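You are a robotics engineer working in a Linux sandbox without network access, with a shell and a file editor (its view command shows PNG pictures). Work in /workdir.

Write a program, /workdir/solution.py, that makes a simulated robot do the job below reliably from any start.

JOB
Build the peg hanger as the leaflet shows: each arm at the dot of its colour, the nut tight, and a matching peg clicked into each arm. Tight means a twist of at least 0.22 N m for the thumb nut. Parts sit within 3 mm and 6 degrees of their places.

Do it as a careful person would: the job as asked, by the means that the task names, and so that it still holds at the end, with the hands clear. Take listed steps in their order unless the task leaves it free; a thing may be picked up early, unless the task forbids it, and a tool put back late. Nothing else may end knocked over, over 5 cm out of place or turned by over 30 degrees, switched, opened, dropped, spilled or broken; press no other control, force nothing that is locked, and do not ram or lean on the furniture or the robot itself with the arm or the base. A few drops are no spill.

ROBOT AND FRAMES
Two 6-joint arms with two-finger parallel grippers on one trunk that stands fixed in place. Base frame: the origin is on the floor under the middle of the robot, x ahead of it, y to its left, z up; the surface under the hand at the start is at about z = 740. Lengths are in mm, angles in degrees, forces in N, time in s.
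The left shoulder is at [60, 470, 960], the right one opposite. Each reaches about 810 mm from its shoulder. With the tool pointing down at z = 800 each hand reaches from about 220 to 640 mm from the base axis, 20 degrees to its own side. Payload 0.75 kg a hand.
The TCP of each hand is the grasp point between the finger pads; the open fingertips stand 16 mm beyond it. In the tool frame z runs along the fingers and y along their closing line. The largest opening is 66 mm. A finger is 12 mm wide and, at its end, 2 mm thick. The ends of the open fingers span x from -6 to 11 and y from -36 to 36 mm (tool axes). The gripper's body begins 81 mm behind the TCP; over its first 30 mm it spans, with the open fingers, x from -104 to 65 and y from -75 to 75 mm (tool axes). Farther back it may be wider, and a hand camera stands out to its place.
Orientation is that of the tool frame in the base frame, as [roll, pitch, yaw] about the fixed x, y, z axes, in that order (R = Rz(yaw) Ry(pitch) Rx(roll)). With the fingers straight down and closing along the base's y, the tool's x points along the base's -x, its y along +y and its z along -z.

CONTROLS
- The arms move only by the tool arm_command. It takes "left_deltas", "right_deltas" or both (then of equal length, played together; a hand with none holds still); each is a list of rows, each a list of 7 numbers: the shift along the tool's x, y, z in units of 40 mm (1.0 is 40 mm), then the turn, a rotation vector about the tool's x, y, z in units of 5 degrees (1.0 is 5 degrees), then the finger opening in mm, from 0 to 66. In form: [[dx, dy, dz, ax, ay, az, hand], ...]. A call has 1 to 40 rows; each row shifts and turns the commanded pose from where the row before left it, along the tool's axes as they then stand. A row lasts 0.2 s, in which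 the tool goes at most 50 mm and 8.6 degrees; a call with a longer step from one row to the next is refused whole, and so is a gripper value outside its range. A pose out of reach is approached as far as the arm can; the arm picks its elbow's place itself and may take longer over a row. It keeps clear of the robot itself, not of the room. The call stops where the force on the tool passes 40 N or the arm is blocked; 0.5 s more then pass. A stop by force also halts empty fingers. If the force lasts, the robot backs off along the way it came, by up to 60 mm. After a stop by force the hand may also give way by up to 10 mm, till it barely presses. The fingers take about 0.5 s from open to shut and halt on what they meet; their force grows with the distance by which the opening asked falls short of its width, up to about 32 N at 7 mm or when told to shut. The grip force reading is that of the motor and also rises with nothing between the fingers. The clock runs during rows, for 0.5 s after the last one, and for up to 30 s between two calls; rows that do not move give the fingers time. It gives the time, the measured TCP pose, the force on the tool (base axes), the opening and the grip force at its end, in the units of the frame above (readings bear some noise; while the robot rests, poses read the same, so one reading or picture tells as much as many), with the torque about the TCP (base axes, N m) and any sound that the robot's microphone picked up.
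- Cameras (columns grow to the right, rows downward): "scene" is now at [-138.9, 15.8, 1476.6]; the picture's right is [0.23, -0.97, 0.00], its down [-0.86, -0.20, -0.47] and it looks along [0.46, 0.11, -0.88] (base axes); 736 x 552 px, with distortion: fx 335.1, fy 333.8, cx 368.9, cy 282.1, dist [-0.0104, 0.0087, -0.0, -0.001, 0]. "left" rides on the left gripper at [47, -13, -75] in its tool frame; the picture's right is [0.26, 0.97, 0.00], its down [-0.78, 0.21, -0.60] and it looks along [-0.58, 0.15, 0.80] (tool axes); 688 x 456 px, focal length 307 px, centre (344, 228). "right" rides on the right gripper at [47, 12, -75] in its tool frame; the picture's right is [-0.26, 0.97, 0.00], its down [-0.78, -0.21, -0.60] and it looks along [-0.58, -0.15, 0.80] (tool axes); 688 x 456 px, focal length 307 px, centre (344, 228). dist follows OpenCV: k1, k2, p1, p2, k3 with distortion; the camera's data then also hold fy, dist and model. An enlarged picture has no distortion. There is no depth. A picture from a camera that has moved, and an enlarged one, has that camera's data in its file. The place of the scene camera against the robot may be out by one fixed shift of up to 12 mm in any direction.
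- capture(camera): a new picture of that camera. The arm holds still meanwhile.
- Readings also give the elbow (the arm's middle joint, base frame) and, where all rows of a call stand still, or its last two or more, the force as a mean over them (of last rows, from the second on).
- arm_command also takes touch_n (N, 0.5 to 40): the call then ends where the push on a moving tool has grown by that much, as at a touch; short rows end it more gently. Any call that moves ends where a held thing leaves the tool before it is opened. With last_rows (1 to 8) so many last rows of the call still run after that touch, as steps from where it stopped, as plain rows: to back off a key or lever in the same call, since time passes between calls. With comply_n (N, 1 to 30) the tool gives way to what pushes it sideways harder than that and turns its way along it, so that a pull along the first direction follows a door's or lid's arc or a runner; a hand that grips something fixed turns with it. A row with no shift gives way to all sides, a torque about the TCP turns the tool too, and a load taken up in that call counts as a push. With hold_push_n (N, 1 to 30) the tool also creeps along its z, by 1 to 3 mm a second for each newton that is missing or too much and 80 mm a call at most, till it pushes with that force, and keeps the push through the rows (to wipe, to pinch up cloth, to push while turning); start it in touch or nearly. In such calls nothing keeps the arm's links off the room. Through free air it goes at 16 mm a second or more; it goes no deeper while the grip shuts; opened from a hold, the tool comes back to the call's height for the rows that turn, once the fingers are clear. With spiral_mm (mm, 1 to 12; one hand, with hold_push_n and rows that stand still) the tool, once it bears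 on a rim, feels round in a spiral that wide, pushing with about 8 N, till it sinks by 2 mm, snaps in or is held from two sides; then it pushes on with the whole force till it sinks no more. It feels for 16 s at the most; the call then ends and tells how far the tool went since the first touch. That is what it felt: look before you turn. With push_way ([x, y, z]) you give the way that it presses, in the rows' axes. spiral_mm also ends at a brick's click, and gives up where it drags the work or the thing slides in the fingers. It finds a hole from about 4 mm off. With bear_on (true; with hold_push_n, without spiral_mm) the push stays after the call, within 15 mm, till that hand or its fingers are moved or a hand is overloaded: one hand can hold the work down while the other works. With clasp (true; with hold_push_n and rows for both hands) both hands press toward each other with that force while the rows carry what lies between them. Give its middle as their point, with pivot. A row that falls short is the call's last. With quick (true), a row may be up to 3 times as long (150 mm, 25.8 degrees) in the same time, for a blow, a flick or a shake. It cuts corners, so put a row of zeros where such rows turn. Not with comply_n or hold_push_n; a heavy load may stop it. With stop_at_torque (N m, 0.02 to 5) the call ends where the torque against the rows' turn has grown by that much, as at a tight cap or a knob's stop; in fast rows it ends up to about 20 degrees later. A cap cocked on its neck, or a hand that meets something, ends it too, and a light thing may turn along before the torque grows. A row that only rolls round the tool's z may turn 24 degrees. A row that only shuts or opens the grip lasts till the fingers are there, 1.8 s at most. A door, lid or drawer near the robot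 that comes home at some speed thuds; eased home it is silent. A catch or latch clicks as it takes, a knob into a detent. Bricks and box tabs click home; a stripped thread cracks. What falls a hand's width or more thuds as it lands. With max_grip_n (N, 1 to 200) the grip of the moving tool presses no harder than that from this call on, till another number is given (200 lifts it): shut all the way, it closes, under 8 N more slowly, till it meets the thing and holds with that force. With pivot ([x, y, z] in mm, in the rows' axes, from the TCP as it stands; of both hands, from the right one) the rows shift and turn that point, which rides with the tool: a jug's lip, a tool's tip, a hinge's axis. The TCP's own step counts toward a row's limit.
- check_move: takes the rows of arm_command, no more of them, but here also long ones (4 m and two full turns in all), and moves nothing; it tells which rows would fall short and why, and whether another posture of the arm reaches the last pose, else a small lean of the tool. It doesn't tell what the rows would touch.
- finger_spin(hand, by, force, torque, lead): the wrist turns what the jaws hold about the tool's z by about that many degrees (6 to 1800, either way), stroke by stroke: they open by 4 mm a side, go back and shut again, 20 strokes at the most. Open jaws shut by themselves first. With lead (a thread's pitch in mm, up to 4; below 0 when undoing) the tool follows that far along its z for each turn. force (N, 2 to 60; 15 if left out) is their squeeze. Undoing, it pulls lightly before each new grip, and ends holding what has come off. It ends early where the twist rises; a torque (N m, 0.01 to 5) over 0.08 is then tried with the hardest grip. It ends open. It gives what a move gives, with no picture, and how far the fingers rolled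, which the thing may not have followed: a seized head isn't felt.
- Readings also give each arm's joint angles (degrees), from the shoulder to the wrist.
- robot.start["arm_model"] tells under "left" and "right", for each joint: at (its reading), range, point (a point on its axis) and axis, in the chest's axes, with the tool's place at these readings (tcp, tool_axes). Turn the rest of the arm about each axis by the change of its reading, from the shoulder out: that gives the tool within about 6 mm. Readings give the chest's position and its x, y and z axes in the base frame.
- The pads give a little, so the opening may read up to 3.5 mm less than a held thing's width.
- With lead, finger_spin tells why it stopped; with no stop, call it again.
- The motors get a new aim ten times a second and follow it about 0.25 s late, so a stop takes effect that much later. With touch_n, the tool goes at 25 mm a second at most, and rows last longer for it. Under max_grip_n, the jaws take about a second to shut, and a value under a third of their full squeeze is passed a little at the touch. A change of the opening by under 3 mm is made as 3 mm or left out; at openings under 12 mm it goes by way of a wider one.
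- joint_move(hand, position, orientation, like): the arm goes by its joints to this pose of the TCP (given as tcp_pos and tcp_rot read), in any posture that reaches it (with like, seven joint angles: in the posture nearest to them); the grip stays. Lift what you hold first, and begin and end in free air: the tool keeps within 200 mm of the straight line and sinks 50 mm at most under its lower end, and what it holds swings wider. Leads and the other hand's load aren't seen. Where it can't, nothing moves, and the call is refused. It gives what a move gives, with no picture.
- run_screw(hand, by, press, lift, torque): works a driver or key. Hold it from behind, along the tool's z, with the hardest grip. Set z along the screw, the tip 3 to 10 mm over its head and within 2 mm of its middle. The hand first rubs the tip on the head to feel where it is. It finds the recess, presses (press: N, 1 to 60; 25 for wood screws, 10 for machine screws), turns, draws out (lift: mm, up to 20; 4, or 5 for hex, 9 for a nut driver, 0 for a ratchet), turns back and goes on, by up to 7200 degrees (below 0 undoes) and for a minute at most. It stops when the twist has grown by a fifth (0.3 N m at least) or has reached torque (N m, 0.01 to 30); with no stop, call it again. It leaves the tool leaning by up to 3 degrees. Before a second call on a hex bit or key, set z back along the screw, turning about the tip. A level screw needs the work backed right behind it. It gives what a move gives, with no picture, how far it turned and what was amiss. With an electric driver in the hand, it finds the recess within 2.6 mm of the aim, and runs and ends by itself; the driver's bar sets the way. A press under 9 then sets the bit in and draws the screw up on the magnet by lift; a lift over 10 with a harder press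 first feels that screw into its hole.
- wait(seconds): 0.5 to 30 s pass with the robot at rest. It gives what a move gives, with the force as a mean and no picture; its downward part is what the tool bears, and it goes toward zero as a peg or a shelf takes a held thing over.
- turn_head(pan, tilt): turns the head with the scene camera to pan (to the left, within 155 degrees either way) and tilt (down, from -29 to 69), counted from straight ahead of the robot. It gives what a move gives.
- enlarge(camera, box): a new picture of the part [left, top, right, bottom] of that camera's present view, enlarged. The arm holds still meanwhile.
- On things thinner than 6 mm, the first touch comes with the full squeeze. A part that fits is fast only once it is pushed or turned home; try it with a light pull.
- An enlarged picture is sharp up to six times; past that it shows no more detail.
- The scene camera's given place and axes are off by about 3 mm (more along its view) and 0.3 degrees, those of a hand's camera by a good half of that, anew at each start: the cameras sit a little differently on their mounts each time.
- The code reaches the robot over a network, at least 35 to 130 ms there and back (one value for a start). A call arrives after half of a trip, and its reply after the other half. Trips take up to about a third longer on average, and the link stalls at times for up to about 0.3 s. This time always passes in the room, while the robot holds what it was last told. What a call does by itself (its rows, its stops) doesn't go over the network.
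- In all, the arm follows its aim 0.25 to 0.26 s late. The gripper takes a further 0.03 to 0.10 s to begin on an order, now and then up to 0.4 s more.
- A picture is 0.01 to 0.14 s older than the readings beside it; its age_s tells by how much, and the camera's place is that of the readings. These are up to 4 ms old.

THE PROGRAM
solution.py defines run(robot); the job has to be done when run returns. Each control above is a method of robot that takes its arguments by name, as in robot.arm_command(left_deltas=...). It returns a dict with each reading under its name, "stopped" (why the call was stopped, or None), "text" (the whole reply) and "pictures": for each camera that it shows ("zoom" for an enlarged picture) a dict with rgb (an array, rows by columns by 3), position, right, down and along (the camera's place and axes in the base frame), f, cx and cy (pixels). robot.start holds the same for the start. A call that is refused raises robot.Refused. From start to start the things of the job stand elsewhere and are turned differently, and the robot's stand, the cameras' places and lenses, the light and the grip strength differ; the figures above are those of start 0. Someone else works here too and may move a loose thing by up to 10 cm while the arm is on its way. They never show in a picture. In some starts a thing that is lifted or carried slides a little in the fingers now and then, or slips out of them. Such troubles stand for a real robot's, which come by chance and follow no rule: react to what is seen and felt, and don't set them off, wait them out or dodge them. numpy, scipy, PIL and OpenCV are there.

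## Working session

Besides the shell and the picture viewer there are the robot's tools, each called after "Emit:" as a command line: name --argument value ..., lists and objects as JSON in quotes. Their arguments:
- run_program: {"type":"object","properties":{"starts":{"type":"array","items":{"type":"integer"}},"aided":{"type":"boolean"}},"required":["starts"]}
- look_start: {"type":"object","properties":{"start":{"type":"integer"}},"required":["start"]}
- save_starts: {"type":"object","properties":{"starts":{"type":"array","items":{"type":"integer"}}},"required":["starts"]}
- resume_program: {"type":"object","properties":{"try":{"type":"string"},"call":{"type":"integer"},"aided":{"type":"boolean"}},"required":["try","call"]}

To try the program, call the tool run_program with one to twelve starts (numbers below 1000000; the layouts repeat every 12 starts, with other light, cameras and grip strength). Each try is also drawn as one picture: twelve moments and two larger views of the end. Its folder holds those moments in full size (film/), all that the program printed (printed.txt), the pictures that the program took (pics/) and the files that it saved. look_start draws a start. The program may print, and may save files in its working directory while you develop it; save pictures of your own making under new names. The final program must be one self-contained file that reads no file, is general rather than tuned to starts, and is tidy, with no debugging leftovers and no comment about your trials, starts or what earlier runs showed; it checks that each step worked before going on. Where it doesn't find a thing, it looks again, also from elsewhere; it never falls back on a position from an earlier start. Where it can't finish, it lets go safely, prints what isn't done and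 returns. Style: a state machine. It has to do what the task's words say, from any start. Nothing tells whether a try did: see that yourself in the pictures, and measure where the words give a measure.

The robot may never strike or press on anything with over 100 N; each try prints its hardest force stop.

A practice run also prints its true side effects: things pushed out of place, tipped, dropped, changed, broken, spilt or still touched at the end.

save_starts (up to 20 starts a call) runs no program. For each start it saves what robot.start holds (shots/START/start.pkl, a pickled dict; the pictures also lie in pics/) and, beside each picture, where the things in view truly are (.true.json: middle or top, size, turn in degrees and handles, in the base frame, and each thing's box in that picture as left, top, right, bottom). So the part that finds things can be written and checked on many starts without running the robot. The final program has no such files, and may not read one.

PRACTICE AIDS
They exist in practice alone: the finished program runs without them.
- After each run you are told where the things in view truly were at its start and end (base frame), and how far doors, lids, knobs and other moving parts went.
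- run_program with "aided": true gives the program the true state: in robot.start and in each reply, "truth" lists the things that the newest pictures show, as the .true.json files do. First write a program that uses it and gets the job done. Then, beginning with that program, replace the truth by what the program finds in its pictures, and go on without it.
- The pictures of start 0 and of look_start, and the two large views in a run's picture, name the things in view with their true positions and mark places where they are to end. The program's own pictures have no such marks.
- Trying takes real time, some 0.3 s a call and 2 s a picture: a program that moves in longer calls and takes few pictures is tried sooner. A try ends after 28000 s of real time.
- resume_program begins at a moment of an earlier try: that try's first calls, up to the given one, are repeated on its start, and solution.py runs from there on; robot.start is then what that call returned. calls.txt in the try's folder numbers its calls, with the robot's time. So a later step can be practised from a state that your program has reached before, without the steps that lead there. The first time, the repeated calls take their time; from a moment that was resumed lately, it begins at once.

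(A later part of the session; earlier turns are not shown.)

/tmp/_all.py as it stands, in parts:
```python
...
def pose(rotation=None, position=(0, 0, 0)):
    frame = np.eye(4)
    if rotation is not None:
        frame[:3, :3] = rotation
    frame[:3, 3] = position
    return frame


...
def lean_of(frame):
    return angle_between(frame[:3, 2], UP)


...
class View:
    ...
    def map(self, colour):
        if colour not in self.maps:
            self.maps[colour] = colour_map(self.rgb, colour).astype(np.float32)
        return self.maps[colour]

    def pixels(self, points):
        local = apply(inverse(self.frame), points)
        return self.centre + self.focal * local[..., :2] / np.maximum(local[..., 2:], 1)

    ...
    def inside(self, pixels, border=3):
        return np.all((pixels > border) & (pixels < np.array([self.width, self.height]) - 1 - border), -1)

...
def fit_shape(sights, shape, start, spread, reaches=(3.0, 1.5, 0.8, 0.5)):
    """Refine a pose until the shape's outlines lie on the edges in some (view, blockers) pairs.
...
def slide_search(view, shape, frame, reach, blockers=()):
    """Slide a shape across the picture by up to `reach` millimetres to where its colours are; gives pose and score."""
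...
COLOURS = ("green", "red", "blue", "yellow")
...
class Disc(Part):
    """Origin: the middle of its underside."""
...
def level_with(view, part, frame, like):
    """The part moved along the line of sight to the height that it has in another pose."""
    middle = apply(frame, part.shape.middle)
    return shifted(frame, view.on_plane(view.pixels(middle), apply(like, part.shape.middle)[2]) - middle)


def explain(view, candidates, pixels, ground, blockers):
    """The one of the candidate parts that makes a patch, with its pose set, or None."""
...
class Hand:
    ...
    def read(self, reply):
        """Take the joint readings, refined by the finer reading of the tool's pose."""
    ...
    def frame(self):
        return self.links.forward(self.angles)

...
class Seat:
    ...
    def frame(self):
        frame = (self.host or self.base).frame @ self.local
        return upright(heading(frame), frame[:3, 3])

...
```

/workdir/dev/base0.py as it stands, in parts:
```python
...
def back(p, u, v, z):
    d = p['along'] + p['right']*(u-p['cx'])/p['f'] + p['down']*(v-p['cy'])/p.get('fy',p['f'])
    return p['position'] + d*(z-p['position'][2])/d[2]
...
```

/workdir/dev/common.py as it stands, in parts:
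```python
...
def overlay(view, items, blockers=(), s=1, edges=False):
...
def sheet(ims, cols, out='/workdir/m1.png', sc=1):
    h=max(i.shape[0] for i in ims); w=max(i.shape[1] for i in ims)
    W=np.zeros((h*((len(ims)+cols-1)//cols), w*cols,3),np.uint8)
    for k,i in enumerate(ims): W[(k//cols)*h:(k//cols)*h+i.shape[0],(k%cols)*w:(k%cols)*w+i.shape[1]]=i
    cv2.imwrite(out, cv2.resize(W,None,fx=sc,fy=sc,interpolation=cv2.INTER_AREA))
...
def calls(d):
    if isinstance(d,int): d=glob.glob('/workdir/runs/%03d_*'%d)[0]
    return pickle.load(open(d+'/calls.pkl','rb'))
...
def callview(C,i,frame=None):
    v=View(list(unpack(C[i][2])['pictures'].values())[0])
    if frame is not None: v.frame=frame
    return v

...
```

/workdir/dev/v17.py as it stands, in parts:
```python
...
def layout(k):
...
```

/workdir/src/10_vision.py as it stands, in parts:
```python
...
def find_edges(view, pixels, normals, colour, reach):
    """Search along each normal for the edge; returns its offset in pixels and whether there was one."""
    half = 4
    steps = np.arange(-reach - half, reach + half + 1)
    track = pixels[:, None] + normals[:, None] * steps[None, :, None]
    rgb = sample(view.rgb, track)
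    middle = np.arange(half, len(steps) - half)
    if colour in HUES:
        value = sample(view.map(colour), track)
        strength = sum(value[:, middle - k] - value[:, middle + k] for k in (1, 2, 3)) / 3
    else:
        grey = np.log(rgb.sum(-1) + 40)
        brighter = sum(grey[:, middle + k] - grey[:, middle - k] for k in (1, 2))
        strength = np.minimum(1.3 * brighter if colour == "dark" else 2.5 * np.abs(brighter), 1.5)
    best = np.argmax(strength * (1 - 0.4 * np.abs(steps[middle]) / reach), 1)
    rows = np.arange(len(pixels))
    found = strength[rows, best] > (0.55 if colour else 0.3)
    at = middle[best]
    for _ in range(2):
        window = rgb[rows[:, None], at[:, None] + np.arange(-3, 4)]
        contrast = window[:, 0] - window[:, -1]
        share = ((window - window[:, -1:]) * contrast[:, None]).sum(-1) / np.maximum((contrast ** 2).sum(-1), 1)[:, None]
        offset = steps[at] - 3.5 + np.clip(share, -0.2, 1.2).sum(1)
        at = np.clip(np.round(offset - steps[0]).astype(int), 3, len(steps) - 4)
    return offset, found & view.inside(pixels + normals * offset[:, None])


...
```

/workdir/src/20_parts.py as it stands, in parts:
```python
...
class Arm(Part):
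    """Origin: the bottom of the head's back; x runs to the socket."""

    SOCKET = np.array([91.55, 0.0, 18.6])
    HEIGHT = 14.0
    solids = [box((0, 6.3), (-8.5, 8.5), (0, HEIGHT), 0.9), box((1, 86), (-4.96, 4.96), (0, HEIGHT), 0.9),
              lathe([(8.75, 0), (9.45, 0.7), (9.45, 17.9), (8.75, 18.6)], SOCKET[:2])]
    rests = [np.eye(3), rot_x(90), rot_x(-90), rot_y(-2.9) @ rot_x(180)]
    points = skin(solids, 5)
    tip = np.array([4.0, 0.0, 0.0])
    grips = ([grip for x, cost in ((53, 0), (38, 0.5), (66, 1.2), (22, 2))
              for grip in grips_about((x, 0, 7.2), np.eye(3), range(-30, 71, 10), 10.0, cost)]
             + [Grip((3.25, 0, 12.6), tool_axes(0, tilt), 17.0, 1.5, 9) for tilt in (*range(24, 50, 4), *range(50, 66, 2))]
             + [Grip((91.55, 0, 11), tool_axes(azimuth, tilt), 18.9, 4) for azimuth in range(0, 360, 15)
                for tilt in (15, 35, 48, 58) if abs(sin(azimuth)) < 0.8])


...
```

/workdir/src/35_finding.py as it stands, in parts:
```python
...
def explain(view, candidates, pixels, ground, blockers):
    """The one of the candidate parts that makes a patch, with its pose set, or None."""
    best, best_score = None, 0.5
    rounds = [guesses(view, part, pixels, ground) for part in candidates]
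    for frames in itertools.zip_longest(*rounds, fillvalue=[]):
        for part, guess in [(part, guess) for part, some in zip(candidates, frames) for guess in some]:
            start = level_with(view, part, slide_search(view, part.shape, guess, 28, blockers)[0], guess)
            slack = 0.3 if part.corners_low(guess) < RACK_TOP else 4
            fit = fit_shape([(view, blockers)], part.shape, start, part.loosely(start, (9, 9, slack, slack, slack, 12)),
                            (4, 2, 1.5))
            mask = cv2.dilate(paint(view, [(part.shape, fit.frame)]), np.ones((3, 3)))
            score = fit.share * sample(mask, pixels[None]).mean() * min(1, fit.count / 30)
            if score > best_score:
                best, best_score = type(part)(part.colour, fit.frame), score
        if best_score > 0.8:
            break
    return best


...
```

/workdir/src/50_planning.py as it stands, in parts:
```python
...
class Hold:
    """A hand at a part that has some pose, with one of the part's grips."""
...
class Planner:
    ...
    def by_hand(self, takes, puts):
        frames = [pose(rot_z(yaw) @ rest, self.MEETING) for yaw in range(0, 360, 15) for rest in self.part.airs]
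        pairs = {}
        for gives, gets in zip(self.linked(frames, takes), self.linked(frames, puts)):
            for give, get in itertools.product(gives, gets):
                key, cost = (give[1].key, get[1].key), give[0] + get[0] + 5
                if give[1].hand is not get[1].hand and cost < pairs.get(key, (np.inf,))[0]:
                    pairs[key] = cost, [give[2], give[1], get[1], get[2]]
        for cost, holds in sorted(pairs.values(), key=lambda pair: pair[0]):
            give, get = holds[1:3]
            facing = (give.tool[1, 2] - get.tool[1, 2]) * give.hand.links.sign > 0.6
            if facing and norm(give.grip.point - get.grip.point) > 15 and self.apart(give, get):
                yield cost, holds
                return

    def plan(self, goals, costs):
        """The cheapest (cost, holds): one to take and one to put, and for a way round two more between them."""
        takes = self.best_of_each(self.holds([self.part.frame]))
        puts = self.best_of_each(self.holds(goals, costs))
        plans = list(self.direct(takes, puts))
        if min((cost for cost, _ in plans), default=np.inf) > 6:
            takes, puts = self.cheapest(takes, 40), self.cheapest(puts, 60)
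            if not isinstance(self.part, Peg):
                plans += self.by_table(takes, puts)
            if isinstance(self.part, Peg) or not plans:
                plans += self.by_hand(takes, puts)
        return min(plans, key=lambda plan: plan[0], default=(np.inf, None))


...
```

```bash
cd /workdir; cat dev/trace.py dev/rec.py dev/mk.sh dev/mkres.py dev/v17.py dev/v21.py dev/common.py dev/show.py
```

```text
# ---- development tracing and snapshots
import io as _io, base64 as _b64, zlib as _zlib, pickle as _pickle, os as _os
VERBOSE = 1
def _wrap(cls, name, after):
    old = getattr(cls, name)
    def new(self, *a, **k):
        before = self.angles.copy() if cls is Hand else None
        out = old(self, *a, **k); after(self, out, before, *a, **k); return out
    new.__name__ = name; setattr(cls, name, new)
def _nudged(H, out, before, goal, point, touching=False):
    if VERBOSE: note('   nudge' + '!' * touching, -H.miss(goal, point), 'dq', H.angles - before, 'way', H.way.round().astype(int), 'bias', H.bias, 'Fz', H.force[2])
_wrap(Hand, 'nudge', _nudged)
_wrap(Hand, 'follow', lambda H, out, b, path, rest=0: VERBOSE and note('   follow', len(path), -H.miss(H.links.forward(path[-1]), PINCH), 'bias', H.bias))
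_wrap(Hand, 'press', lambda H, out, b, point, forces: note('   press', forces, out, H.miss(H.links.forward(b), point) * -1, H.force, H.reply.get('sound'), [l for l in H.reply['text'].split('\n') if 'sound' in l or 'click' in l]))
_wrap(Hand, 'set_fingers', lambda H, out, b, opening, **k: note('   fingers', opening, H.width, H.miss(H.links.forward(b), PINCH) * -1))
_fit_shape = fit_shape
def fit_shape(view, shape, start, prior, spread, blockers=(), reaches=(3.0, 1.5, 0.8, 0.5)):
    f = _fit_shape(view, shape, start, prior, spread, blockers, reaches)
    if len(reaches) > 3:
        note('   fit', view.camera, shape.colour, f.share, f.count, twist(inverse(prior) @ f.frame), 'sd', np.sqrt(np.diag(f.covariance)) if f.count else None)
        LOG.append(dict(kind='fit', call=len(REC.calls) - 1, cam=view.frame, colour=shape.colour, n=len(shape.corners), prior=prior, frame=f.frame, share=f.share))
    return f
def _desc(h):
    T = h.tool; q = h.hand.links.solve(T)
    return '%s(%d,%d az%d t%d%s b%d)' % (h.hand.side[0].upper(), h.grip.point[0], h.grip.point[2], bearing(T[:3, 2]), angle_between(T[:3, 2], -UP), '^' if T[2, 0] > 0.01 else '', q[2] - 11.2)
_KINDS = (Arm, Peg, Disc, Nut)
class _P(_pickle.Pickler):
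    def persistent_id(s, o):
        if o is REC: return ('robot',)
        if isinstance(o, type) and globals().get(o.__name__) is o and o.__module__ == __name__: return ('cls', o.__name__)
        if isinstance(o, Gripper): return ('gripper', 'right' if o.palm.solids[0].corners[:, 1].mean() > 0 else 'left')
        if isinstance(o, Grip):
            for k in _KINDS:
                for i, g in enumerate(k.grips):
                    if g is o: return ('grip', k.__name__, i)
        if isinstance(o, Shape):
            for (k, c), sh in Part.shapes.items():
                if sh is o: return ('shape', k.__name__, c)
        if isinstance(o, np.ndarray) and o.size > 100000: return ('none',)
class _U(_pickle.Unpickler):
    def persistent_load(s, p):
        g = globals()
        if p[0] == 'robot': return REC
        if p[0] == 'cls': return g[p[1]]
        if p[0] == 'gripper': return Gripper(p[1])
        if p[0] == 'grip': return g[p[1]].grips[p[2]]
        if p[0] == 'shape': return g[p[1]](p[2]).shape
def snapshot(job):
    b = _io.BytesIO(); _P(b).dump(job); return _zlib.compress(b.getvalue())
def restore(data):
    return _U(_io.BytesIO(_zlib.decompress(data))).load()
STOP = lambda job, name: False
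def _state(name):
    old = getattr(Job, name)
    def new(self):
        if type(REC).__name__ == 'Recorder':
            LOG.append(dict(kind='state', name=name, call=len(REC.calls) - 1, data=snapshot(self)))
        note('==', name, *([self.part.name, round(heading(self.seat.frame))] + [_desc(h) for h in self.holds] if name == 'take' else []))
        if STOP(self, name): return None
        return old(self)
    new.__name__ = name; setattr(Job, name, new)
for _n in 'calibrate choose take set_down hand_over fit check recover tighten push_home search finish'.split():
    if hasattr(Job, _n): _state(_n)

# ---- development recorder
import pickle as _pickle, time as _time
np.set_printoptions(precision=2, suppress=True, linewidth=200)
LOG = []
class Recorder:
    def __init__(s, robot):
        s.r = robot; s.Refused = robot.Refused; s.start = robot.start; s.calls = [('start', {}, s.pack(robot.start))]; s.t = 0
    def pack(s, rep):
        rep = dict(rep)
        if rep.get('pictures'):
            rep['pictures'] = {k: dict(p, rgb=cv2.imencode('.png', np.ascontiguousarray(p['rgb']))[1]) for k, p in rep['pictures'].items()}
        return rep
    def __getattr__(s, name):
        def call(**kw):
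            try: rep = getattr(s.r, name)(**kw)
            except s.r.Refused as e:
                s.calls.append((name, kw, 'REFUSED ' + str(e))); raise
            s.calls.append((name, kw, s.pack(rep))); s.t = rep.get('time_s', s.t)
            return rep
        return call
def note(*a):
    print('[%d %.0fs]' % (len(REC.calls) - 1, REC.t), *[x.round(2) if isinstance(x, np.ndarray) else round(float(x), 2) if isinstance(x, (float, np.floating)) else x for x in a])
_run = run
def run(robot):
    global REC
    if type(robot).__name__ in ('Replay', 'Fake'):
        REC = robot
        return _run(robot)
    REC = Recorder(robot); t0 = _time.time()
    try: _run(REC)
    finally:
        _pickle.dump(REC.calls, open('calls.pkl', 'wb')); _pickle.dump(LOG, open('log.pkl', 'wb'))
        print('real time', round(_time.time() - t0))
#!/bin/sh
# usage: mk.sh [extra files in dev/]  -> development solution.py with the recorder
cd /workdir; (cat src/[0-9]*.py; for f in "$@"; do cat dev/$f; done; cat dev/rec.py) > solution.py; python3 -m py_compile solution.py
# usage: mkres.py RUN CALL [state override] [extra dev files...] -> solution.py that resumes from the snapshot at that call
import sys,glob,pickle,base64,subprocess
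run,call=sys.argv[1],int(sys.argv[2]); state=sys.argv[3] if len(sys.argv)>3 else '-'
d=glob.glob('/workdir/runs/'+run+'*')[0]
L=[l for l in pickle.load(open(d+'/log.pkl','rb')) if l['kind']=='state' and l['call']==call]
l=([x for x in L if x['name']==state] or L)[0]
open('/workdir/dev/_res.py','w').write('''
def run(robot):
    job = restore(_b64.b64decode(%r))
    for h in job.hands.values(): h.read(robot.start)
    globals().get('PATCH', lambda job: 0)(job)
    job.run(getattr(job, %r))
''' % (base64.b64encode(l['data']).decode(), l['name'] if state=='-' else state))
subprocess.run(['/workdir/dev/mk.sh','trace.py',*sys.argv[4:],'_res.py'])
print(d.split('/')[-1],call,l['name'])
import time
from common import *
from replay import Replay
def desc(h):
    T=h.tool; q=h.hand.links.solve(T)
    return '%s(%d,%d az%d t%d%s b%d w%d c%.1f)'%(h.hand.side[0].upper(),h.grip.point[0],h.grip.point[2],bearing(T[:3,2]),angle_between(T[:3,2],-UP),'^' if T[2,0]>0.01 else '',q[2]-11.2,q[4],h.cost)
def layout(k):
    fn=f'/tmp/lay{k}.pkl'; d=f'/workdir/runs/010_start{k}'; C=calls(d); s=callview(C,4); v=callview(C,5); R=Replay(d)
    hands={x:Hand(R,x) for x in('left','right')}
    HUB,cols=find_hub(v); sh=hub_shape(cols); HUB=fit_shape([(v,[])],sh,HUB,[15,15,.1,.3,.3,5]).frame
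    stand=(stand_shape(),HUB); leaf=find_leaflet(s,HUB,[stand])
    ground=lambda p: HUB_TOP+STAND_FLOOR if norm((p-HUB[:3,3])[:2])<105 else TABLE
    truth=[x for i in (6,7) for x in C[i][2]['truth']]; found=[]
    if os.path.exists(fn): found=[globals()[n](c,F) for n,c,F in pickle.load(open(fn,'rb'))]
    else:
        for i in (6,7):
            found+=find_parts(callview(C,i),ground,[stand,(sh,HUB)],[p.item for p in found]+[(Shape([lathe([(46,-18),(46,0)])]),HUB),leaf])
        pickle.dump([(type(p).__name__,p.colour,p.frame) for p in found],open(fn,'wb'))
    off=np.median([min((np.array(x['centre'])-p.middle for x in truth),key=norm) for p in found],0)*[1,1,0]
    HUB=upright(heading(HUB),HUB[:3,3]+off); stand=(stand[0],HUB)
    yaw=[x['yaw'] for x in truth if 'peg' in x['name']][0]
    for p in found:
        p.frame=shifted(p.frame,off)
        if isinstance(p,Peg): p.frame=upright(yaw,[*p.frame[:2,3],760])
    return hands,Thing(sh,HUB),cols,[stand,(sh,HUB),leaf],found
if __name__=='__main__':
  for k in map(int,sys.argv[2:]):
    hands,hub,cols,fix,found=layout(k); worst=float(sys.argv[1])
    print('layout',k%12,hub.frame[:2,3].round(),len(found)); T=time.time()
    for seat in seats_on(hub,cols):
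        t=time.time(); plans=[]
        for p in [p for p in found if type(p) is seat.kind and p.colour==seat.colour and not hasattr(p,'used')]:
            room=Room(fix+[o.item for o in found if o is not p])
            plans.append((*Planner(hands,room,p).plan(*seat.goals()),p))
        c,h,p=min(plans,key=lambda x:x[0]); p.used=1; at=p.middle[:2].round(); p.frame=seat.frame; seat.part=p
        if c>worst: print('  %-10s %4d %.1f %.1fs'%(p.name,heading(seat.frame),c,time.time()-t),at,' '.join(map(desc,h or [])), ('yaw%d'%wrap(heading(h[-1].frame)-heading(seat.frame))) if h and seat.kind is Peg else '')
    print('  time',round(time.time()-T))
import common
from common import *
G=explain.__globals__; _f=G['fit_shape']; rec=[]
def fs(s,shape,start,spread,reaches=(3,1.5,.8,.5)):
    f=_f(s,shape,start,spread,reaches); rec.append((shape,start,f,s)); return f
G['fit_shape']=fs; _e=G['explain']; ims=[]
def ex(view,c,pixels,ground,bl):
    rec.clear(); b=_e(view,c,pixels,ground,bl)
    sc=[(round(f.share,2),round(float(sample(cv2.dilate(paint(view,[(sh,f.frame)]),np.ones((3,3))),pixels[None]).mean()),2),f.count) for sh,_,f,_ in rec]
    best=max(s[0]*s[1] for s in sc[:4])
    if b is None or best<.72 or lean_of(b.frame)>10:
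        print('  ',c[0].colour,view.on_plane(pixels.mean(0),750)[:2].round(),b and (b.name,round(lean_of(b.frame))),' '.join('%.2f*%.2f'%s[:2] for s in sc))
        i=int(np.argmax([s[0]*s[1] for s in sc[:4]])); im=overlay(view,[(rec[i][0],rec[i][2].frame)],bl,s=3); x,y=(pixels.mean(0)*3).astype(int)
        ims.append(cv2.getRectSubPix(im,(260,260),(float(x),float(y))))
    return b
G['explain']=ex
from v17 import layout
import v17
v17.find_parts=find_parts
for k in map(int,sys.argv[1:]):
    if os.path.exists(f'/tmp/lay{k}.pkl'): os.remove(f'/tmp/lay{k}.pkl')
    print(k,len(layout(k)[4]))
sheet(ims[:28],7)
import glob, pickle, os, sys, json
_src = ''.join(open(f).read() for f in sorted(glob.glob('/workdir/src/[0-9]*.py')))
open('/tmp/_all.py','w').write(_src)
exec(compile(_src, '/tmp/_all.py', 'exec'))
np.set_printoptions(precision=2, suppress=True, linewidth=170)
def runlog(n):
    d = glob.glob('/workdir/runs/%03d_*'%n)[0] if isinstance(n,int) else n
    return d, pickle.load(open(d+'/log.pkl','rb'))
def getview(n, name):
    d, L = runlog(n)
    l = [l for l in L if l['kind']=='pic' and l['name']==name][0]
    v = View(dict(l['pic'], rgb=cv2.imread(f'{d}/{name}.png')[:,:,::-1].copy())); v.log = l
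    return v
def overlay(view, items, blockers=(), s=1, edges=False):
    im = cv2.resize(view.rgb.astype(np.uint8)[:,:,::-1].copy(), None, fx=s, fy=s, interpolation=cv2.INTER_CUBIC)
    for shape, frame in items:
        if edges or (not shape.colour and not shape.marks):
            E = np.vstack([so.edges for so in shape.solids]); eye = apply(inverse(frame), view.eye)
            sight = unit(eye-E[:,0]); ok = ~shape.hides(eye, E[:,0]+0.3*unit(E[:,2]+E[:,3]))
            ok &= (apply(frame,E[:,0])-view.eye)@view.frame[:3,2]>5
            for p in view.pixels(apply(frame,E[ok,0])):
                if np.abs(p).max()<5000: cv2.circle(im, tuple(int(x) for x in ((p+.5)*s-.5)*16), 12, (0,0,255), -1, cv2.LINE_AA, 4)
        for pts, px, n, _l, c in visible_outlines(view, shape, frame, blockers):
            for p in px: cv2.circle(im, tuple(int(x) for x in ((p+.5)*s-.5)*16), 14, (255,0,255), -1, cv2.LINE_AA, 4)
    return im
def sheet(ims, cols, out='/workdir/m1.png', sc=1):
    h=max(i.shape[0] for i in ims); w=max(i.shape[1] for i in ims)
    W=np.zeros((h*((len(ims)+cols-1)//cols), w*cols,3),np.uint8)
    for k,i in enumerate(ims): W[(k//cols)*h:(k//cols)*h+i.shape[0],(k%cols)*w:(k%cols)*w+i.shape[1]]=i
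    cv2.imwrite(out, cv2.resize(W,None,fx=sc,fy=sc,interpolation=cv2.INTER_AREA))
from scipy.optimize import least_squares
from scipy.spatial import cKDTree
def calibrate(make, p, keys, obs, rounds=3, reach=5, prior=None):
    """obs: list of [view, frame, blockers]; frames are refined in place"""
    for it in range(rounds):
        sh=make(p); data=[]
        for v,F,bl in obs:
            pts=[]
            for _,px,n,_l,c in visible_outlines(v,sh,F,bl):
                o,ok=find_edges(v,px,n,c,reach); pts.append(np.c_[(px+n*o[:,None]),n*4][ok])
            data.append(np.vstack(pts))
        cache={}
        def one(sh,i,d):
            v,F,bl=obs[i]; F=F@untwist(d)
            M=np.vstack([np.c_[px,n*4] for _,px,n,_l,c in visible_outlines(v,sh,F,[])])
            j=cKDTree(M).query(data[i])[1]
            return ((data[i][:,:2]-M[j,:2])*M[j,2:]/4).sum(1)
        x=np.array([p[k] for k in keys]); D=np.zeros((len(obs),6))
        for gn in range(2):
            sh=make(dict(p,**dict(zip(keys,x)))); r0=[one(sh,i,D[i]) for i in range(len(obs))]; r=np.concatenate(r0)
            J=np.zeros((len(r),len(keys)+6*len(obs)))
            for a,k in enumerate(keys):
                x2=x.copy(); x2[a]+=.05; s2=make(dict(p,**dict(zip(keys,x2))))
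                J[:,a]=(np.concatenate([one(s2,i,D[i]) for i in range(len(obs))])-r)/.05
            o=0
            for i in range(len(obs)):
                for a in range(6):
                    d=D[i].copy(); d[a]+=.03; J[o:o+len(r0[i]),len(keys)+6*i+a]=(one(sh,i,d)-r0[i])/.03
                o+=len(r0[i])
            w=1/(1+(r/1.0)**2); w[np.abs(J).max(1)>40]=0
            A=J.T@(J*w[:,None])+np.eye(J.shape[1])*2; s=-np.linalg.solve(A,J.T@(w*r))
            x+=s[:len(keys)]; D+=s[len(keys):].reshape(-1,6)
        p.update(zip(keys,x))
        for i in range(len(obs)): obs[i][1]=obs[i][1]@untwist(D[i])
        print('rms',np.sqrt(np.median(r**2)).round(2),{k:round(float(p[k]),2) for k in keys})
    print('sd',np.sqrt(np.diag(np.linalg.inv(A)))[:len(keys)]*.5)
def silhouette(v,sh,F,s=1):
    im=np.zeros((int(v.height*s),int(v.width*s)),np.uint8)
    for so in sh.solids:
        cv2.fillConvexPoly(im,cv2.convexHull((v.pixels(apply(F,so.corners))*s).round().astype(np.int32)),1)
    return im
def coarse(v,sh,F,R=80):
    m=silhouette(v,sh,F).astype(np.float32); t=cv2.copyMakeBorder(v.map(sh.colour)*2-1,R,R,R,R,cv2.BORDER_CONSTANT,value=0)
    c=cv2.matchTemplate(t,m,cv2.TM_CCORR); s=np.array(cv2.minMaxLoc(c)[3])-R
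    c=v.pixels(apply(F,sh.corners.mean(0))); return pose(None,v.eye)@pose(turn_onto(v.rays(c),v.rays(c+s)))@pose(None,-v.eye)@F

def calls(d):
    if isinstance(d,int): d=glob.glob('/workdir/runs/%03d_*'%d)[0]
    return pickle.load(open(d+'/calls.pkl','rb'))
def unpack(rep):
    rep=dict(rep)
    if rep.get('pictures'): rep['pictures']={k:dict(p,rgb=cv2.imdecode(p['rgb'],1)) for k,p in rep['pictures'].items()}
    return rep
def callview(C,i,frame=None):
    v=View(list(unpack(C[i][2])['pictures'].values())[0])
    if frame is not None: v.frame=frame
    return v

def snap(d,name=None,index=-1,call=None):
    """(namespace, job) restored from a state snapshot of a run"""
    from replay import Replay, load
    d=glob.glob('/workdir/runs/'+d+'*')[0]; L=[l for l in pickle.load(open(d+'/log.pkl','rb')) if l['kind']=='state' and (name is None or l['name']==name) and (call is None or l['call']<=call)]
    ns=load('/workdir/solution.py'); R=Replay(d); ns['REC']=R; l=L[index]; R.calls=[0]*(l['call']+1)
    return ns, ns['restore'](l['data']), l
# usage: show.py run [call ...]  -> overlays of the logged fits
from common import *
d=glob.glob('/workdir/runs/'+sys.argv[1]+'*')[0]; C=calls(d); L=pickle.load(open(d+'/log.pkl','rb'))
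ims=[]
for c in map(int,sys.argv[2:]):
    fs=[l for l in L if l['kind']=='fit' and l['call']==c]
    v=callview(C,c,fs[0]['cam'] if fs else None); items=[]
    if fs:
        best={}
        for f in fs:
            key=(f['colour'],f['n'],tuple((f['frame'][:2,3]/25).round()))
            if key not in best or f['share']>best[key]['share']: best[key]=f
        for f in best.values():
            for k in (Arm,Peg,Disc,Nut):
                if f['colour'] and len(k(f['colour']).shape.corners)==f['n']: items.append((k(f['colour']).shape,f['frame']))
    im=overlay(v,items); cv2.putText(im,str(c),(5,22),0,.7,(0,0,255),2); ims.append(cv2.resize(im,(688,round(im.shape[0]*688/im.shape[1]))))
sheet(ims,2 if len(ims)<5 else 3,sc=1 if len(ims)<5 else .75)
```

View /workdir/start0/pics/000_scene.png

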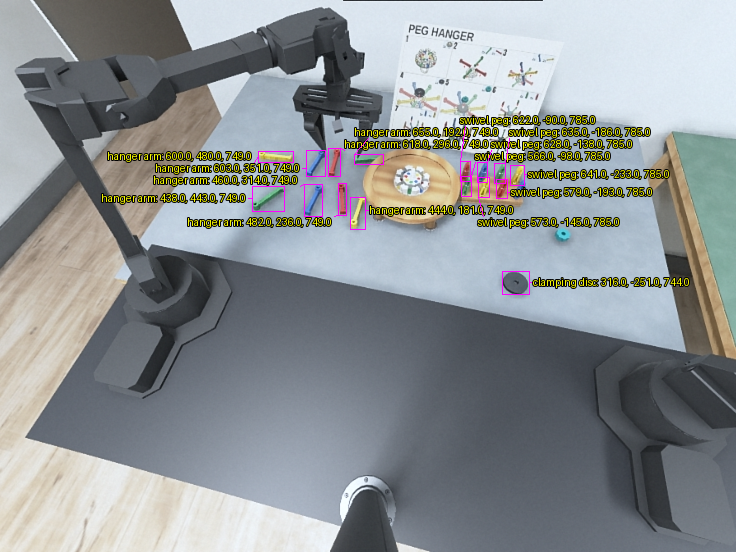

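```bash
cd /workdir; ls runs; ls runs/012_start0 runs/012_start0/film | head -40; grep -v nudge runs/012_start0/printed.txt | sed -n 1,70p | cut -c1-190; cat dev/replay.py
```

```text
002_start0
003_start0
004_start0
005_start0
006_start0
006_start3
006_start9
007_start0
007_start9
008_start0
009_start0
010_start12
010_start13
010_start14
010_start15
010_start16
010_start17
010_start18
010_start19
010_start20
010_start21
010_start22
010_start23
011_start0
012_start0
012_start3
013_start0
runs/012_start0:
calls.pkl
calls.txt
film
film.png
log.pkl
pics
printed.txt
solution.py

runs/012_start0/film:
00_0s.png
01_5s.png
02_25s.png
03_38s.png
04_62s.png
05_74s.png
06_95s.png
07_109s.png
08_132s.png
09_147s.png
10_175s.png
11_190s.png
[0 0s] == calibrate
[5 5s]    fit scene None 0.97 112 [-0.78 -0.08  0.77 -0.22  0.16 -0.13] sd [2.99 0.26 3.07 0.46 0.45 0.33]
[6 9s]    follow 9 [ 0.18  0.84 -2.76  0.12  0.12  0.28] bias [ 0.04 -0.16 -0.28  0.    0.26 -0.34]
[7 9s]    fit left None 0.98 113 [-1.92  1.11  2.34  0.53 -0.48 -0.76] sd [0.67 0.52 0.76 0.33 0.33 0.26]
[8 11s]    follow 6 [-2.27 -0.71 -0.23 -0.23  0.26 -0.08] bias [-0.15  0.18 -0.26 -0.32  0.16 -0.02]
[9 11s]    fit left None 0.99 113 [-2.25  0.72  1.31 -0.25 -0.04 -0.28] sd [0.45 0.1  0.26 0.17 0.17 0.2 ]
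[10 14s]    follow 10 [-1.52  0.66 -1.38  0.27  0.28 -0.22] bias [-0.02  0.04 -0.19 -0.55 -0.1   0.69]
[11 14s]    fit left None 0.99 112 [-0.7   0.81  0.86  0.1   0.05  0.04] sd [0.3  0.32 0.3  0.19 0.19 0.2 ]
[12 18s]    follow 13 [-1.12  1.58 -0.51  0.08 -0.01 -0.01] bias [ 0.06  0.   -0.34 -0.2   0.    0.32]
[13 18s]    fit left None 0.99 113 [ 0.    0.24  0.03  0.01  0.07 -0.03] sd [0.31 0.21 0.32 0.22 0.22 0.18]
[14 22s]    follow 10 [-1.28  1.89 -0.7   0.38 -0.11  0.16] bias [-0.05  0.34 -0.59  0.44  0.37 -0.26]
[15 22s]    fit left None 1.0 114 [-0.28  0.3   0.1   0.08  0.05 -0.03] sd [0.18 0.42 0.26 0.17 0.17 0.21]
[16 25s]    follow 11 [-0.45  0.03 -2.74  0.16  0.56 -0.15] bias [-0.1  -0.41 -0.13  0.15 -0.01  0.03]
[17 28s]    follow 11 [-0.97  1.64 -1.09  0.08 -0.05 -0.03] bias [-0.22 -0.11 -0.07  0.    0.27 -0.32]
[18 28s]    fit right None 0.98 112 [-2.57 -1.95  3.36 -3.63  0.84  0.02] sd [0.58 0.5  0.7  0.31 0.31 0.24]
[19 30s]    follow 6 [-0.48  0.14 -0.34 -0.09  0.   -0.16] bias [-0.1   0.07 -0.15  0.2   0.19 -0.3 ]
[20 30s]    fit right None 1.0 113 [ 0.06 -0.24 -0.14 -0.39  0.46  0.14] sd [0.17 0.47 0.28 0.17 0.17 0.22]
[21 34s]    follow 10 [-0.52 -0.92 -2.1  -0.2   0.03  0.01] bias [-0.01 -0.02 -0.3   0.08  0.16  0.04]
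[22 34s]    fit right None 0.99 115 [-0.31 -0.17  0.2  -0.17  0.25  0.12] sd [0.31 0.25 0.33 0.22 0.22 0.18]
[23 38s]    follow 13 [-0.7  -0.18  0.47 -0.07 -0.19  0.14] bias [-0.08  0.    0.    0.33  0.   -0.15]
[24 38s]    fit right None 0.99 113 [-0.32  0.15  0.04 -0.03 -0.08  0.03] sd [0.3  0.34 0.31 0.19 0.2  0.2 ]
[25 41s]    follow 10 [-0.85 -0.4  -0.2   0.16  0.3   0.16] bias [ 0.08  0.23 -0.37 -0.46  0.29  0.3 ]
[26 41s]    fit right None 0.99 114 [-0.09 -0.47  0.38 -0.    0.02  0.12] sd [0.43 0.13 0.27 0.17 0.18 0.21]
[27 45s]    follow 14 [-0.76 -0.2  -2.64 -0.16  0.51  0.18] bias [-0.02 -0.3  -0.19  0.09 -0.01  0.16]
[29 45s] == choose
[29 45s] == take green arm 0 L(3,12 az-71 t44 b52) L(3,12 az0 t43 b52)
[30 53s]    follow 13 [-2.47  2.3  -1.22  0.35  0.39 -0.07] bias [ 0.    0.26 -0.15  0.43 -0.11 -0.13]
[31 53s]    fit left green 0.79 131 [ 6.96  0.3  -2.58  0.06  0.15 -0.27] sd [0.41 0.09 0.32 0.31 0.12 0.06]
[32 54s]    follow 4 [-0.94  0.81  1.81  0.24 -0.08 -0.16] bias [ 0.    0.45 -0.43  0.28 -0.01  0.04]
[35 57s]    fingers 0 15.9 [ 1.28  0.1   0.21 -0.05 -0.34  0.12]
[35 57s] == fit
[36 62s]    follow 20 [-0.32  2.17  0.15 -0.1   0.22 -0.05] bias [ 0.05  0.45 -0.73 -0.19  0.37  0.09]
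[37 62s]    fit left green 0.63 62 [ 1.1   0.19  0.13  0.76  0.32 -0.8 ] sd [0.28 0.05 0.15 0.33 0.08 0.06]
[38 63s]    follow 2 [-1.55  0.3  -0.54 -0.08  0.14 -0.3 ] bias [-0.01  0.36 -0.74 -0.01  0.48 -0.04]
[46 70s]    fingers 26.0 25.8 [ 0.12  0.02 -0.36 -0.12 -0.1   0.17]
[47 74s]    follow 16 [ 0.11 -0.68 -2.41  0.13  0.44 -0.38] bias [-0.18 -0.43 -0.09  0.04  0.1   0.21]
[47 74s] == check
[48 74s]    fit scene green 0.87 115 [ 0.02 -0.37 -0.76  0.39 -0.13  2.65] sd [0.79 0.15 0.89 0.49 0.3  0.12]
[48 74s]    fit scene green 0.87 116 [-0.2  -0.38 -6.5   0.4  -0.08  2.65] sd [0.79 0.15 0.91 0.48 0.33 0.12]
[48 74s]    fit scene green 0.51 95 [-0.22 -0.3  -3.83  2.02  1.06  2.66] sd [0.83 0.29 3.91 1.02 2.37 0.14]
[48 74s] == choose
[48 74s] == take red arm -90 L(38,7 az4 t49 b89) L(38,7 az-89 t49 b44)
[49 78s]    follow 13 [-2.56  0.36  0.23 -0.14  0.45 -0.11] bias [ 0.    0.43 -0.48 -0.47  0.42  0.43]
[50 78s]    fit left red 0.98 167 [ 2.81  0.47 -2.17  0.05 -0.02  0.29] sd [0.3  0.07 0.25 0.29 0.11 0.06]
[51 80s]    follow 4 [-3.1  -1.81 -0.11 -0.07  0.57 -0.28] bias [-0.05  0.36 -0.39 -0.85  0.44  0.8 ]
[55 84s]    fingers 0 8.7 [-0.02  0.14  0.    0.03 -0.03  0.08]
[55 84s] == fit
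[56 90s]    follow 25 [-0.23 -0.05  0.19  0.33 -0.33 -0.2 ] bias [ 0.    0.07  0.08  0.53 -0.   -0.1 ]
[57 90s]    fit left red 0.59 32 [-0.87  0.78  0.18  1.32  0.84 -0.2 ] sd [0.16 0.05 0.09 0.24 1.   0.51]
[58 91s]    follow 2 [-0.63  0.74 -0.56  0.69 -0.17  0.04] bias [-0.15  0.23  0.    0.94  0.   -0.6 ]
[64 96s]    press [3, 6] None [-3.    2.88 -7.74  1.6  -0.51 -0.85] [  9.4 -11.4   6.1] None []
[65 98s]    fingers 22.0 21.9 [-0.39 -0.23  0.39 -0.03 -0.1  -0.23]
[66 102s]    follow 17 [ -7.23   3.89 -29.27  -2.77  -0.31   0.08] bias [ 4.8   0.07 -5.95 -6.05  5.49  7.13]
[66 102s] == check
[67 102s]    fit scene red 0.9 124 [-0.46  1.06 -1.41  2.36  0.27 -0.73] sd [0.22 1.19 1.32 1.6  1.12 1.  ]
[67 102s]    fit scene red 0.92 125 [-0.49  0.91 -7.2   2.58  0.21 -0.8 ] sd [0.22 1.17 1.31 1.57 1.1  0.98]
[67 102s]    fit scene red 0.09 19 [-0.11 -0.57 -9.71 -1.   -5.6  -0.39] sd [0.18 1.22 1.09 2.85 0.97 0.83]
[67 102s] == choose
[67 102s] == take red arm 90 L(52,7 az-162 t20 b56) L(52,7 az-89 t19 b54)
[68 109s]    follow 24 [ -3.47  -0.67 -11.24  -2.5   -1.29   0.63] bias [ 0.4   1.25 -4.78 -1.85  5.33  2.05]
[69 109s]    fit left red 0.86 130 [-1.15 -0.97 -2.06 -1.94  0.13  0.22] sd [0.37 0.1  0.33 0.45 0.25 0.09]
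[70 110s]    follow 3 [ -0.3   -3.15 -10.4   -2.49  -1.52   0.58] bias [ 0.24  0.34 -2.48 -1.99  4.58  2.14]
[74 114s]    fingers 0 9.0 [ 0.24 -0.12  0.01 -0.03 -0.02  0.02]
[74 114s] == fit
[75 118s]    follow 16 [-3.11  2.35 -5.55 -2.39 -1.35  0.8 ] bias [ 0.37  2.2  -5.89 -2.62  5.58  2.56]
[76 118s]    fit left red 0.81 97 [ 0.02 -0.24  0.01  0.04 -0.04 -0.19] sd [0.08 0.13 0.19 0.25 0.13 0.08]
[77 119s]    follow 2 [-2.7   1.33 -4.95 -2.57 -1.29  0.7 ] bias [ 0.53  1.95 -5.4  -2.93  5.31  2.78]
[85 126s]    press [3, 6] None [ -3.24   4.04 -10.34   2.6    0.03  -0.7 ] [ 2.8 -6.1  4.8] None []
[87 128s]    fingers 22.0 21.9 [ 0.17 -0.09 -0.1  -0.05 -0.05  0.04]
[88 132s]    follow 15 [ -7.35   3.31 -28.69  -2.65  -0.53   0.3 ] bias [ 4.35  0.32 -6.03 -5.54  5.88  6.22]
from common import *
class Done(BaseException): pass
class Replay:
    class Refused(Exception): pass
    def __init__(s,d,stop=None):
        s.C=calls(d); s.start=unpack(s.C[0][2]); s.calls=[0]; s.t=0; s.stop=stop or len(s.C)
    def __getattr__(s,name):
        def call(**kw):
            i=len(s.calls)
            if i>=s.stop: raise Done()
            n,k,rep=s.C[i]; s.calls.append(0)
            if n!=name: print('DIVERGED at',i,n,name); raise Done()
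            if isinstance(rep,str): raise s.Refused(rep)
            s.t=rep.get('time_s',s.t); return unpack(rep)
        return call
def load(path):
    ns={'__name__':'solution'}; exec(compile(open(path).read(),path,'exec'),ns); return ns
```

```bash
cd /workdir; python3 - <<'E'
import re
def sub(f,a,b):
    s=open(f).read(); assert a in s,(f,a); open(f,'w').write(s.replace(a,b))
sub('src/10_vision.py','''        strength = np.minimum(1.3 * brighter if colour == "dark" else 2.5 * np.abs(brighter), 1.5)''','''        strength = np.minimum(2.2 * brighter if colour == "dark" else 2.5 * np.abs(brighter), 1.5)''')
sub('src/35_finding.py','''        if best_score > 0.8:
            break
''','''        best_score += 0.15 * (best is not None)
        if best_score > 0.9:
            break
''')
sub('src/20_parts.py','*range(50, 66, 2))]','*range(50, 74, 2))]')
sub('src/50_planning.py','''                yield cost, holds
                return

''','''                yield cost, holds

    def by_relay(self, takes, puts):
        """Ways from one hand to the other and back."""
        relays = [Hold(hand, grip, None, 0) for hand in self.hands.values() for grip in self.part.grips]
        for cost, holds in itertools.islice(self.by_hand({hold.key: hold for hold in relays}, puts), 12):
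            for first_cost, first in itertools.islice(self.by_hand(takes, {holds[1].key: holds[0]}), 1):
                yield first_cost + cost, first[:3] + holds[1:]

''')
sub('src/50_planning.py','''                plans += self.by_hand(takes, puts)
''','''                plans += itertools.islice(self.by_hand(takes, puts), 1)
            if min((cost for cost, _ in plans), default=np.inf) > 18:
                plans += itertools.islice(self.by_relay(takes, puts), 2)
''')
E
cd dev; rm -f /tmp/lay*.pkl; time python3 v17.py 9 12 13 14 15 16 17 18 19 20 21 22 23 2>&1 | cut -c1-250
```

```text
layout 0 [521.  52.] 17
Traceback (most recent call last):
  File "/workdir/dev/v17.py", line 35, in <module>
    c,h,p=min(plans,key=lambda x:x[0]); p.used=1; at=p.middle[:2].round(); p.frame=seat.frame; seat.part=p
          ~~~^^^^^^^^^^^^^^^^^^^^^^^^^
ValueError: min() iterable argument is empty
real	0m4.366s
user	0m4.326s
sys	0m0.175s
```

```bash
cd /workdir/dev; python3 - <<'E'
from v17 import *
for k in range(12,24):
    hands,hub,cols,fix,found=layout(k)
    names=[p.name for p in found]
    miss=[n for n in [c+' '+t for c in COLOURS for t in('arm','peg')] if names.count(n)!=2]+[n+str(names.count(n)) for n in('dark disc','teal nut') if names.count(n)!=1]
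    print(k,len(found),miss,[(p.name,round(lean_of(p.frame))) for p in found if lean_of(p.frame)>10])
E
python3 v21.py 12 | cut -c1-200
```

```text
12 17 ['dark disc0'] []
13 18 [] []
14 18 [] []
15 18 [] []
16 18 [] []
17 18 [] []
18 18 [] []
19 18 [] []
20 18 [] []
21 18 [] []
22 18 [] []
23 18 [] []
   dark [409. 446.] None 0.00*0.73
   green [430. 441.] ('green arm', 0) 0.70*1.00 0.48*0.97 0.18*0.25 0.24*0.25 0.69*0.99 0.57*0.97 0.59*0.99 0.58*0.97 0.52*0.99 0.54*0.96 0.58*0.59 0.59*0.59 0.59*0.60 0.57*0.59
   yellow [435. 176.] ('yellow arm', 0) 0.71*1.00 0.37*0.96 0.31*0.47 0.38*0.46 0.49*1.00 0.42*0.98 0.46*0.98 0.38*0.98 0.65*1.00 0.41*0.97 0.30*0.63 0.36*0.65 0.41*0.65 0.34*0.63
   dark [442. 167.] None 0.00*0.49
   dark [480. 223.] None 0.00*0.70
   dark [602. 282.] None 0.00*0.83
   dark [581. 472.] None 0.09*0.80
   dark [631. 204.] None 0.30*0.60
   dark [ 309. -258.] None 0.33*1.00
   dark [491. -71.] None 0.00*0.52
   dark [ 472. -363.] None 0.07*1.00
   yellow [ 610. -162.] ('yellow peg', 0) 0.26*0.87 0.26*0.83 0.45*0.95 0.56*0.97 0.31*0.96 0.25*0.94 0.31*0.89 0.35*0.95 0.34*0.86 0.27*0.83 0.30*0.83 0.47*0.90 0.47*0.78 0.39*0.76
   red [ 617. -213.] ('red peg', 0) 0.33*0.86 0.18*0.87 0.54*0.92 0.63*0.94 0.30*0.97 0.25*0.83 0.33*0.89 0.26*0.96 0.23*0.86 0.17*0.86 0.50*0.73 0.48*0.74 0.41*0.64 0.22*0.64
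   blue [ 625. -264.] ('blue peg', 0) 0.29*0.87 0.23*0.91 0.47*0.93 0.68*0.96 0.30*0.98 0.23*0.92 0.35*0.87 0.26*0.99 0.28*0.87 0.21*0.91 0.43*0.91 0.34*0.93 0.27*0.69 0.37*0.73
   blue [ 671. -154.] ('blue peg', 0) 0.34*0.88 0.24*0.90 0.52*0.98 0.64*0.99 0.33*0.99 0.25*0.98 0.39*0.90 0.25*0.96 0.31*0.89 0.29*0.89 0.41*0.89 0.39*0.96 0.28*0.71 0.32*0.67
   green [ 676. -205.] ('green peg', 0) 0.29*0.89 0.19*0.91 0.60*0.97 0.65*0.98 0.31*1.00 0.28*0.87 0.36*0.92 0.18*1.00 0.28*0.89 0.23*0.91 0.45*0.86 0.26*0.95 0.25*0.86 0.21*0.84
   yellow [ 682. -255.] ('yellow peg', 0) 0.29*0.88 0.26*0.85 0.47*0.93 0.60*0.96 0.32*0.98 0.27*0.87 0.33*0.91 0.30*0.95 0.30*0.90 0.24*0.86 0.47*0.83 0.42*0.90 0.21*0.78 0.30*0.65
12 17
```

```bash
cd /workdir/dev; python3 - <<'E'
from v17 import *
ims=[]
for k in (12,13,15,20):
    hands,hub,cols,fix,found=layout(k)
    C=calls(f'/workdir/runs/010_start{k}')
    for i in (6,7):
        v=callview(C,i)
        for x in C[i][2]['truth']:
            if 'disc' in x['name']:
                p=v.pixels(np.array(x['centre'],float))
                if v.inside(p):
                    c=cv2.getRectSubPix(v.rgb.astype(np.uint8)[:,:,::-1].copy(),(90,90),tuple(map(float,p))); ims.append(cv2.resize(c,None,fx=4,fy=4,interpolation=cv2.INTER_NEAREST))
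                    print(k,v.rgb[int(p[1]),int(p[0])-35:int(p[0])+35:3].sum(1).round())
sheet(ims,4)
E
```

```text
12 [397. 373. 339. 211. 217. 252. 254. 260. 264. 262. 253. 252. 247. 242. 224. 227. 234. 160.  92. 207. 245. 247. 251. 249.]
13 [248. 245. 245. 241. 238. 237. 237. 225. 172. 240. 247. 165. 124. 233. 235. 237. 247. 244. 248. 248. 242. 233. 351. 380.]
15 [314. 245. 121. 205. 211. 213. 214. 214. 217. 220. 221. 221. 218. 219. 219. 214. 213. 215. 217. 222. 223. 222. 224. 226.]
20 [231. 230. 230. 228. 230. 232. 235. 234. 161.  90.  95.  94. 142. 218. 221. 222. 221. 230. 232. 233. 239. 238. 295. 383.]
```

View /workdir/m1.png

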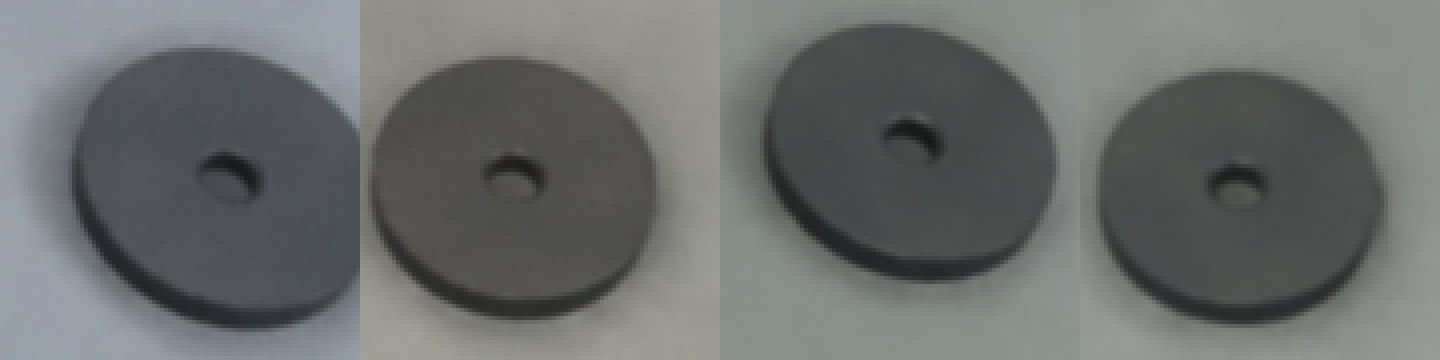

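```bash
cd /workdir/dev; python3 - <<'E'
import common
from common import *
import v17
G=explain.__globals__; _f=G['fit_shape']; ims=[]
def fs(s,shape,start,spread,reaches=(3,1.5,.8,.5)):
    f=_f(s,shape,start,spread,reaches)
    if shape.colour=='dark' and abs(f.frame[0,3]-310)<40:
        v=s[0][0]; print(start[:3,3],f.frame[:3,3],f.share,f.count)
        for F in (start,f.frame):
            im=overlay(v,[(shape,F)],s[0][1],s=4); p=v.pixels(f.frame[:3,3])*4
            ims.append(cv2.getRectSubPix(im,(420,420),tuple(map(float,p))))
        m=cv2.resize((v.map('dark')*255).astype(np.uint8),None,fx=4,fy=4); ims.append(cv2.cvtColor(cv2.getRectSubPix(m,(420,420),tuple(map(float,p))),cv2.COLOR_GRAY2BGR))
    return f
G['fit_shape']=fs
os.remove('/tmp/lay12.pkl'); v17.layout(12); sheet(ims,3)
E
```

```text
[ 314.33 -259.44  740.  ] [ 314.31 -259.53  740.03] 0.3290069355639593 47
```

View /workdir/m1.png

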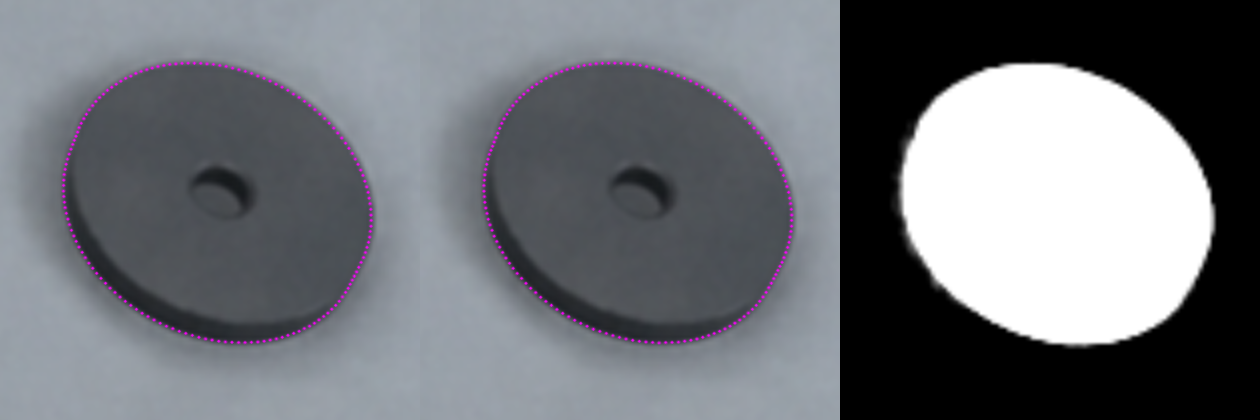

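```bash
cd /workdir/dev; python3 - <<'E'
from v17 import *
for k in range(12,24):
    C=calls(f'/workdir/runs/010_start{k}')
    for i in (6,7):
        v=callview(C,i)
        for x in C[i][2]['truth']:
            if 'disc' in x['name']:
                c=np.array(x['centre'],float); p=v.pixels(c)
                if v.inside(p,50):
                    d=Disc('dark'); F=pose(None,(c[0],c[1],740)); F=level_with(v,d,slide_search(v,d.shape,F,30)[0],F)
                    f=fit_shape([(v,[])],d.shape,F,(9,9,40,.1,.1,.1),(4,2,1.5,1))
                    print(k,x.get('size'),(f.frame[:3,3]-[c[0],c[1],740]).round(1),round(f.share,2))
E
```

```text
12 [59.0, 59.0, 9.0] [-8.7 -4.3 12.2] 1.0
13 [59.0, 59.0, 9.0] [-5.3  6.7  5.5] 1.0
14 [59.0, 59.0, 9.0] [-10.2   4.    9.7] 0.95
15 [59.0, 59.0, 9.0] [0.7 0.4 9.5] 1.0
16 [59.0, 59.0, 9.0] [-4.  -6.3  7.9] 1.0
17 [59.0, 59.0, 9.0] [ -6.1 -10.4   7.5] 1.0
18 [59.0, 59.0, 9.0] [-11.1  -2.5   0.4] 1.0
19 [59.0, 59.0, 9.0] [-1.6 -2.2  8.3] 0.96
20 [59.0, 59.0, 9.0] [-8.2  5.4  6. ] 0.93
21 [59.0, 59.0, 9.0] [-3.8 -3.7  9.7] 1.0
22 [59.0, 59.0, 9.0] [ 7.5  4.2 10.3] 1.0
23 [59.0, 59.0, 9.0] [2.2 4.4 3.8] 1.0
```

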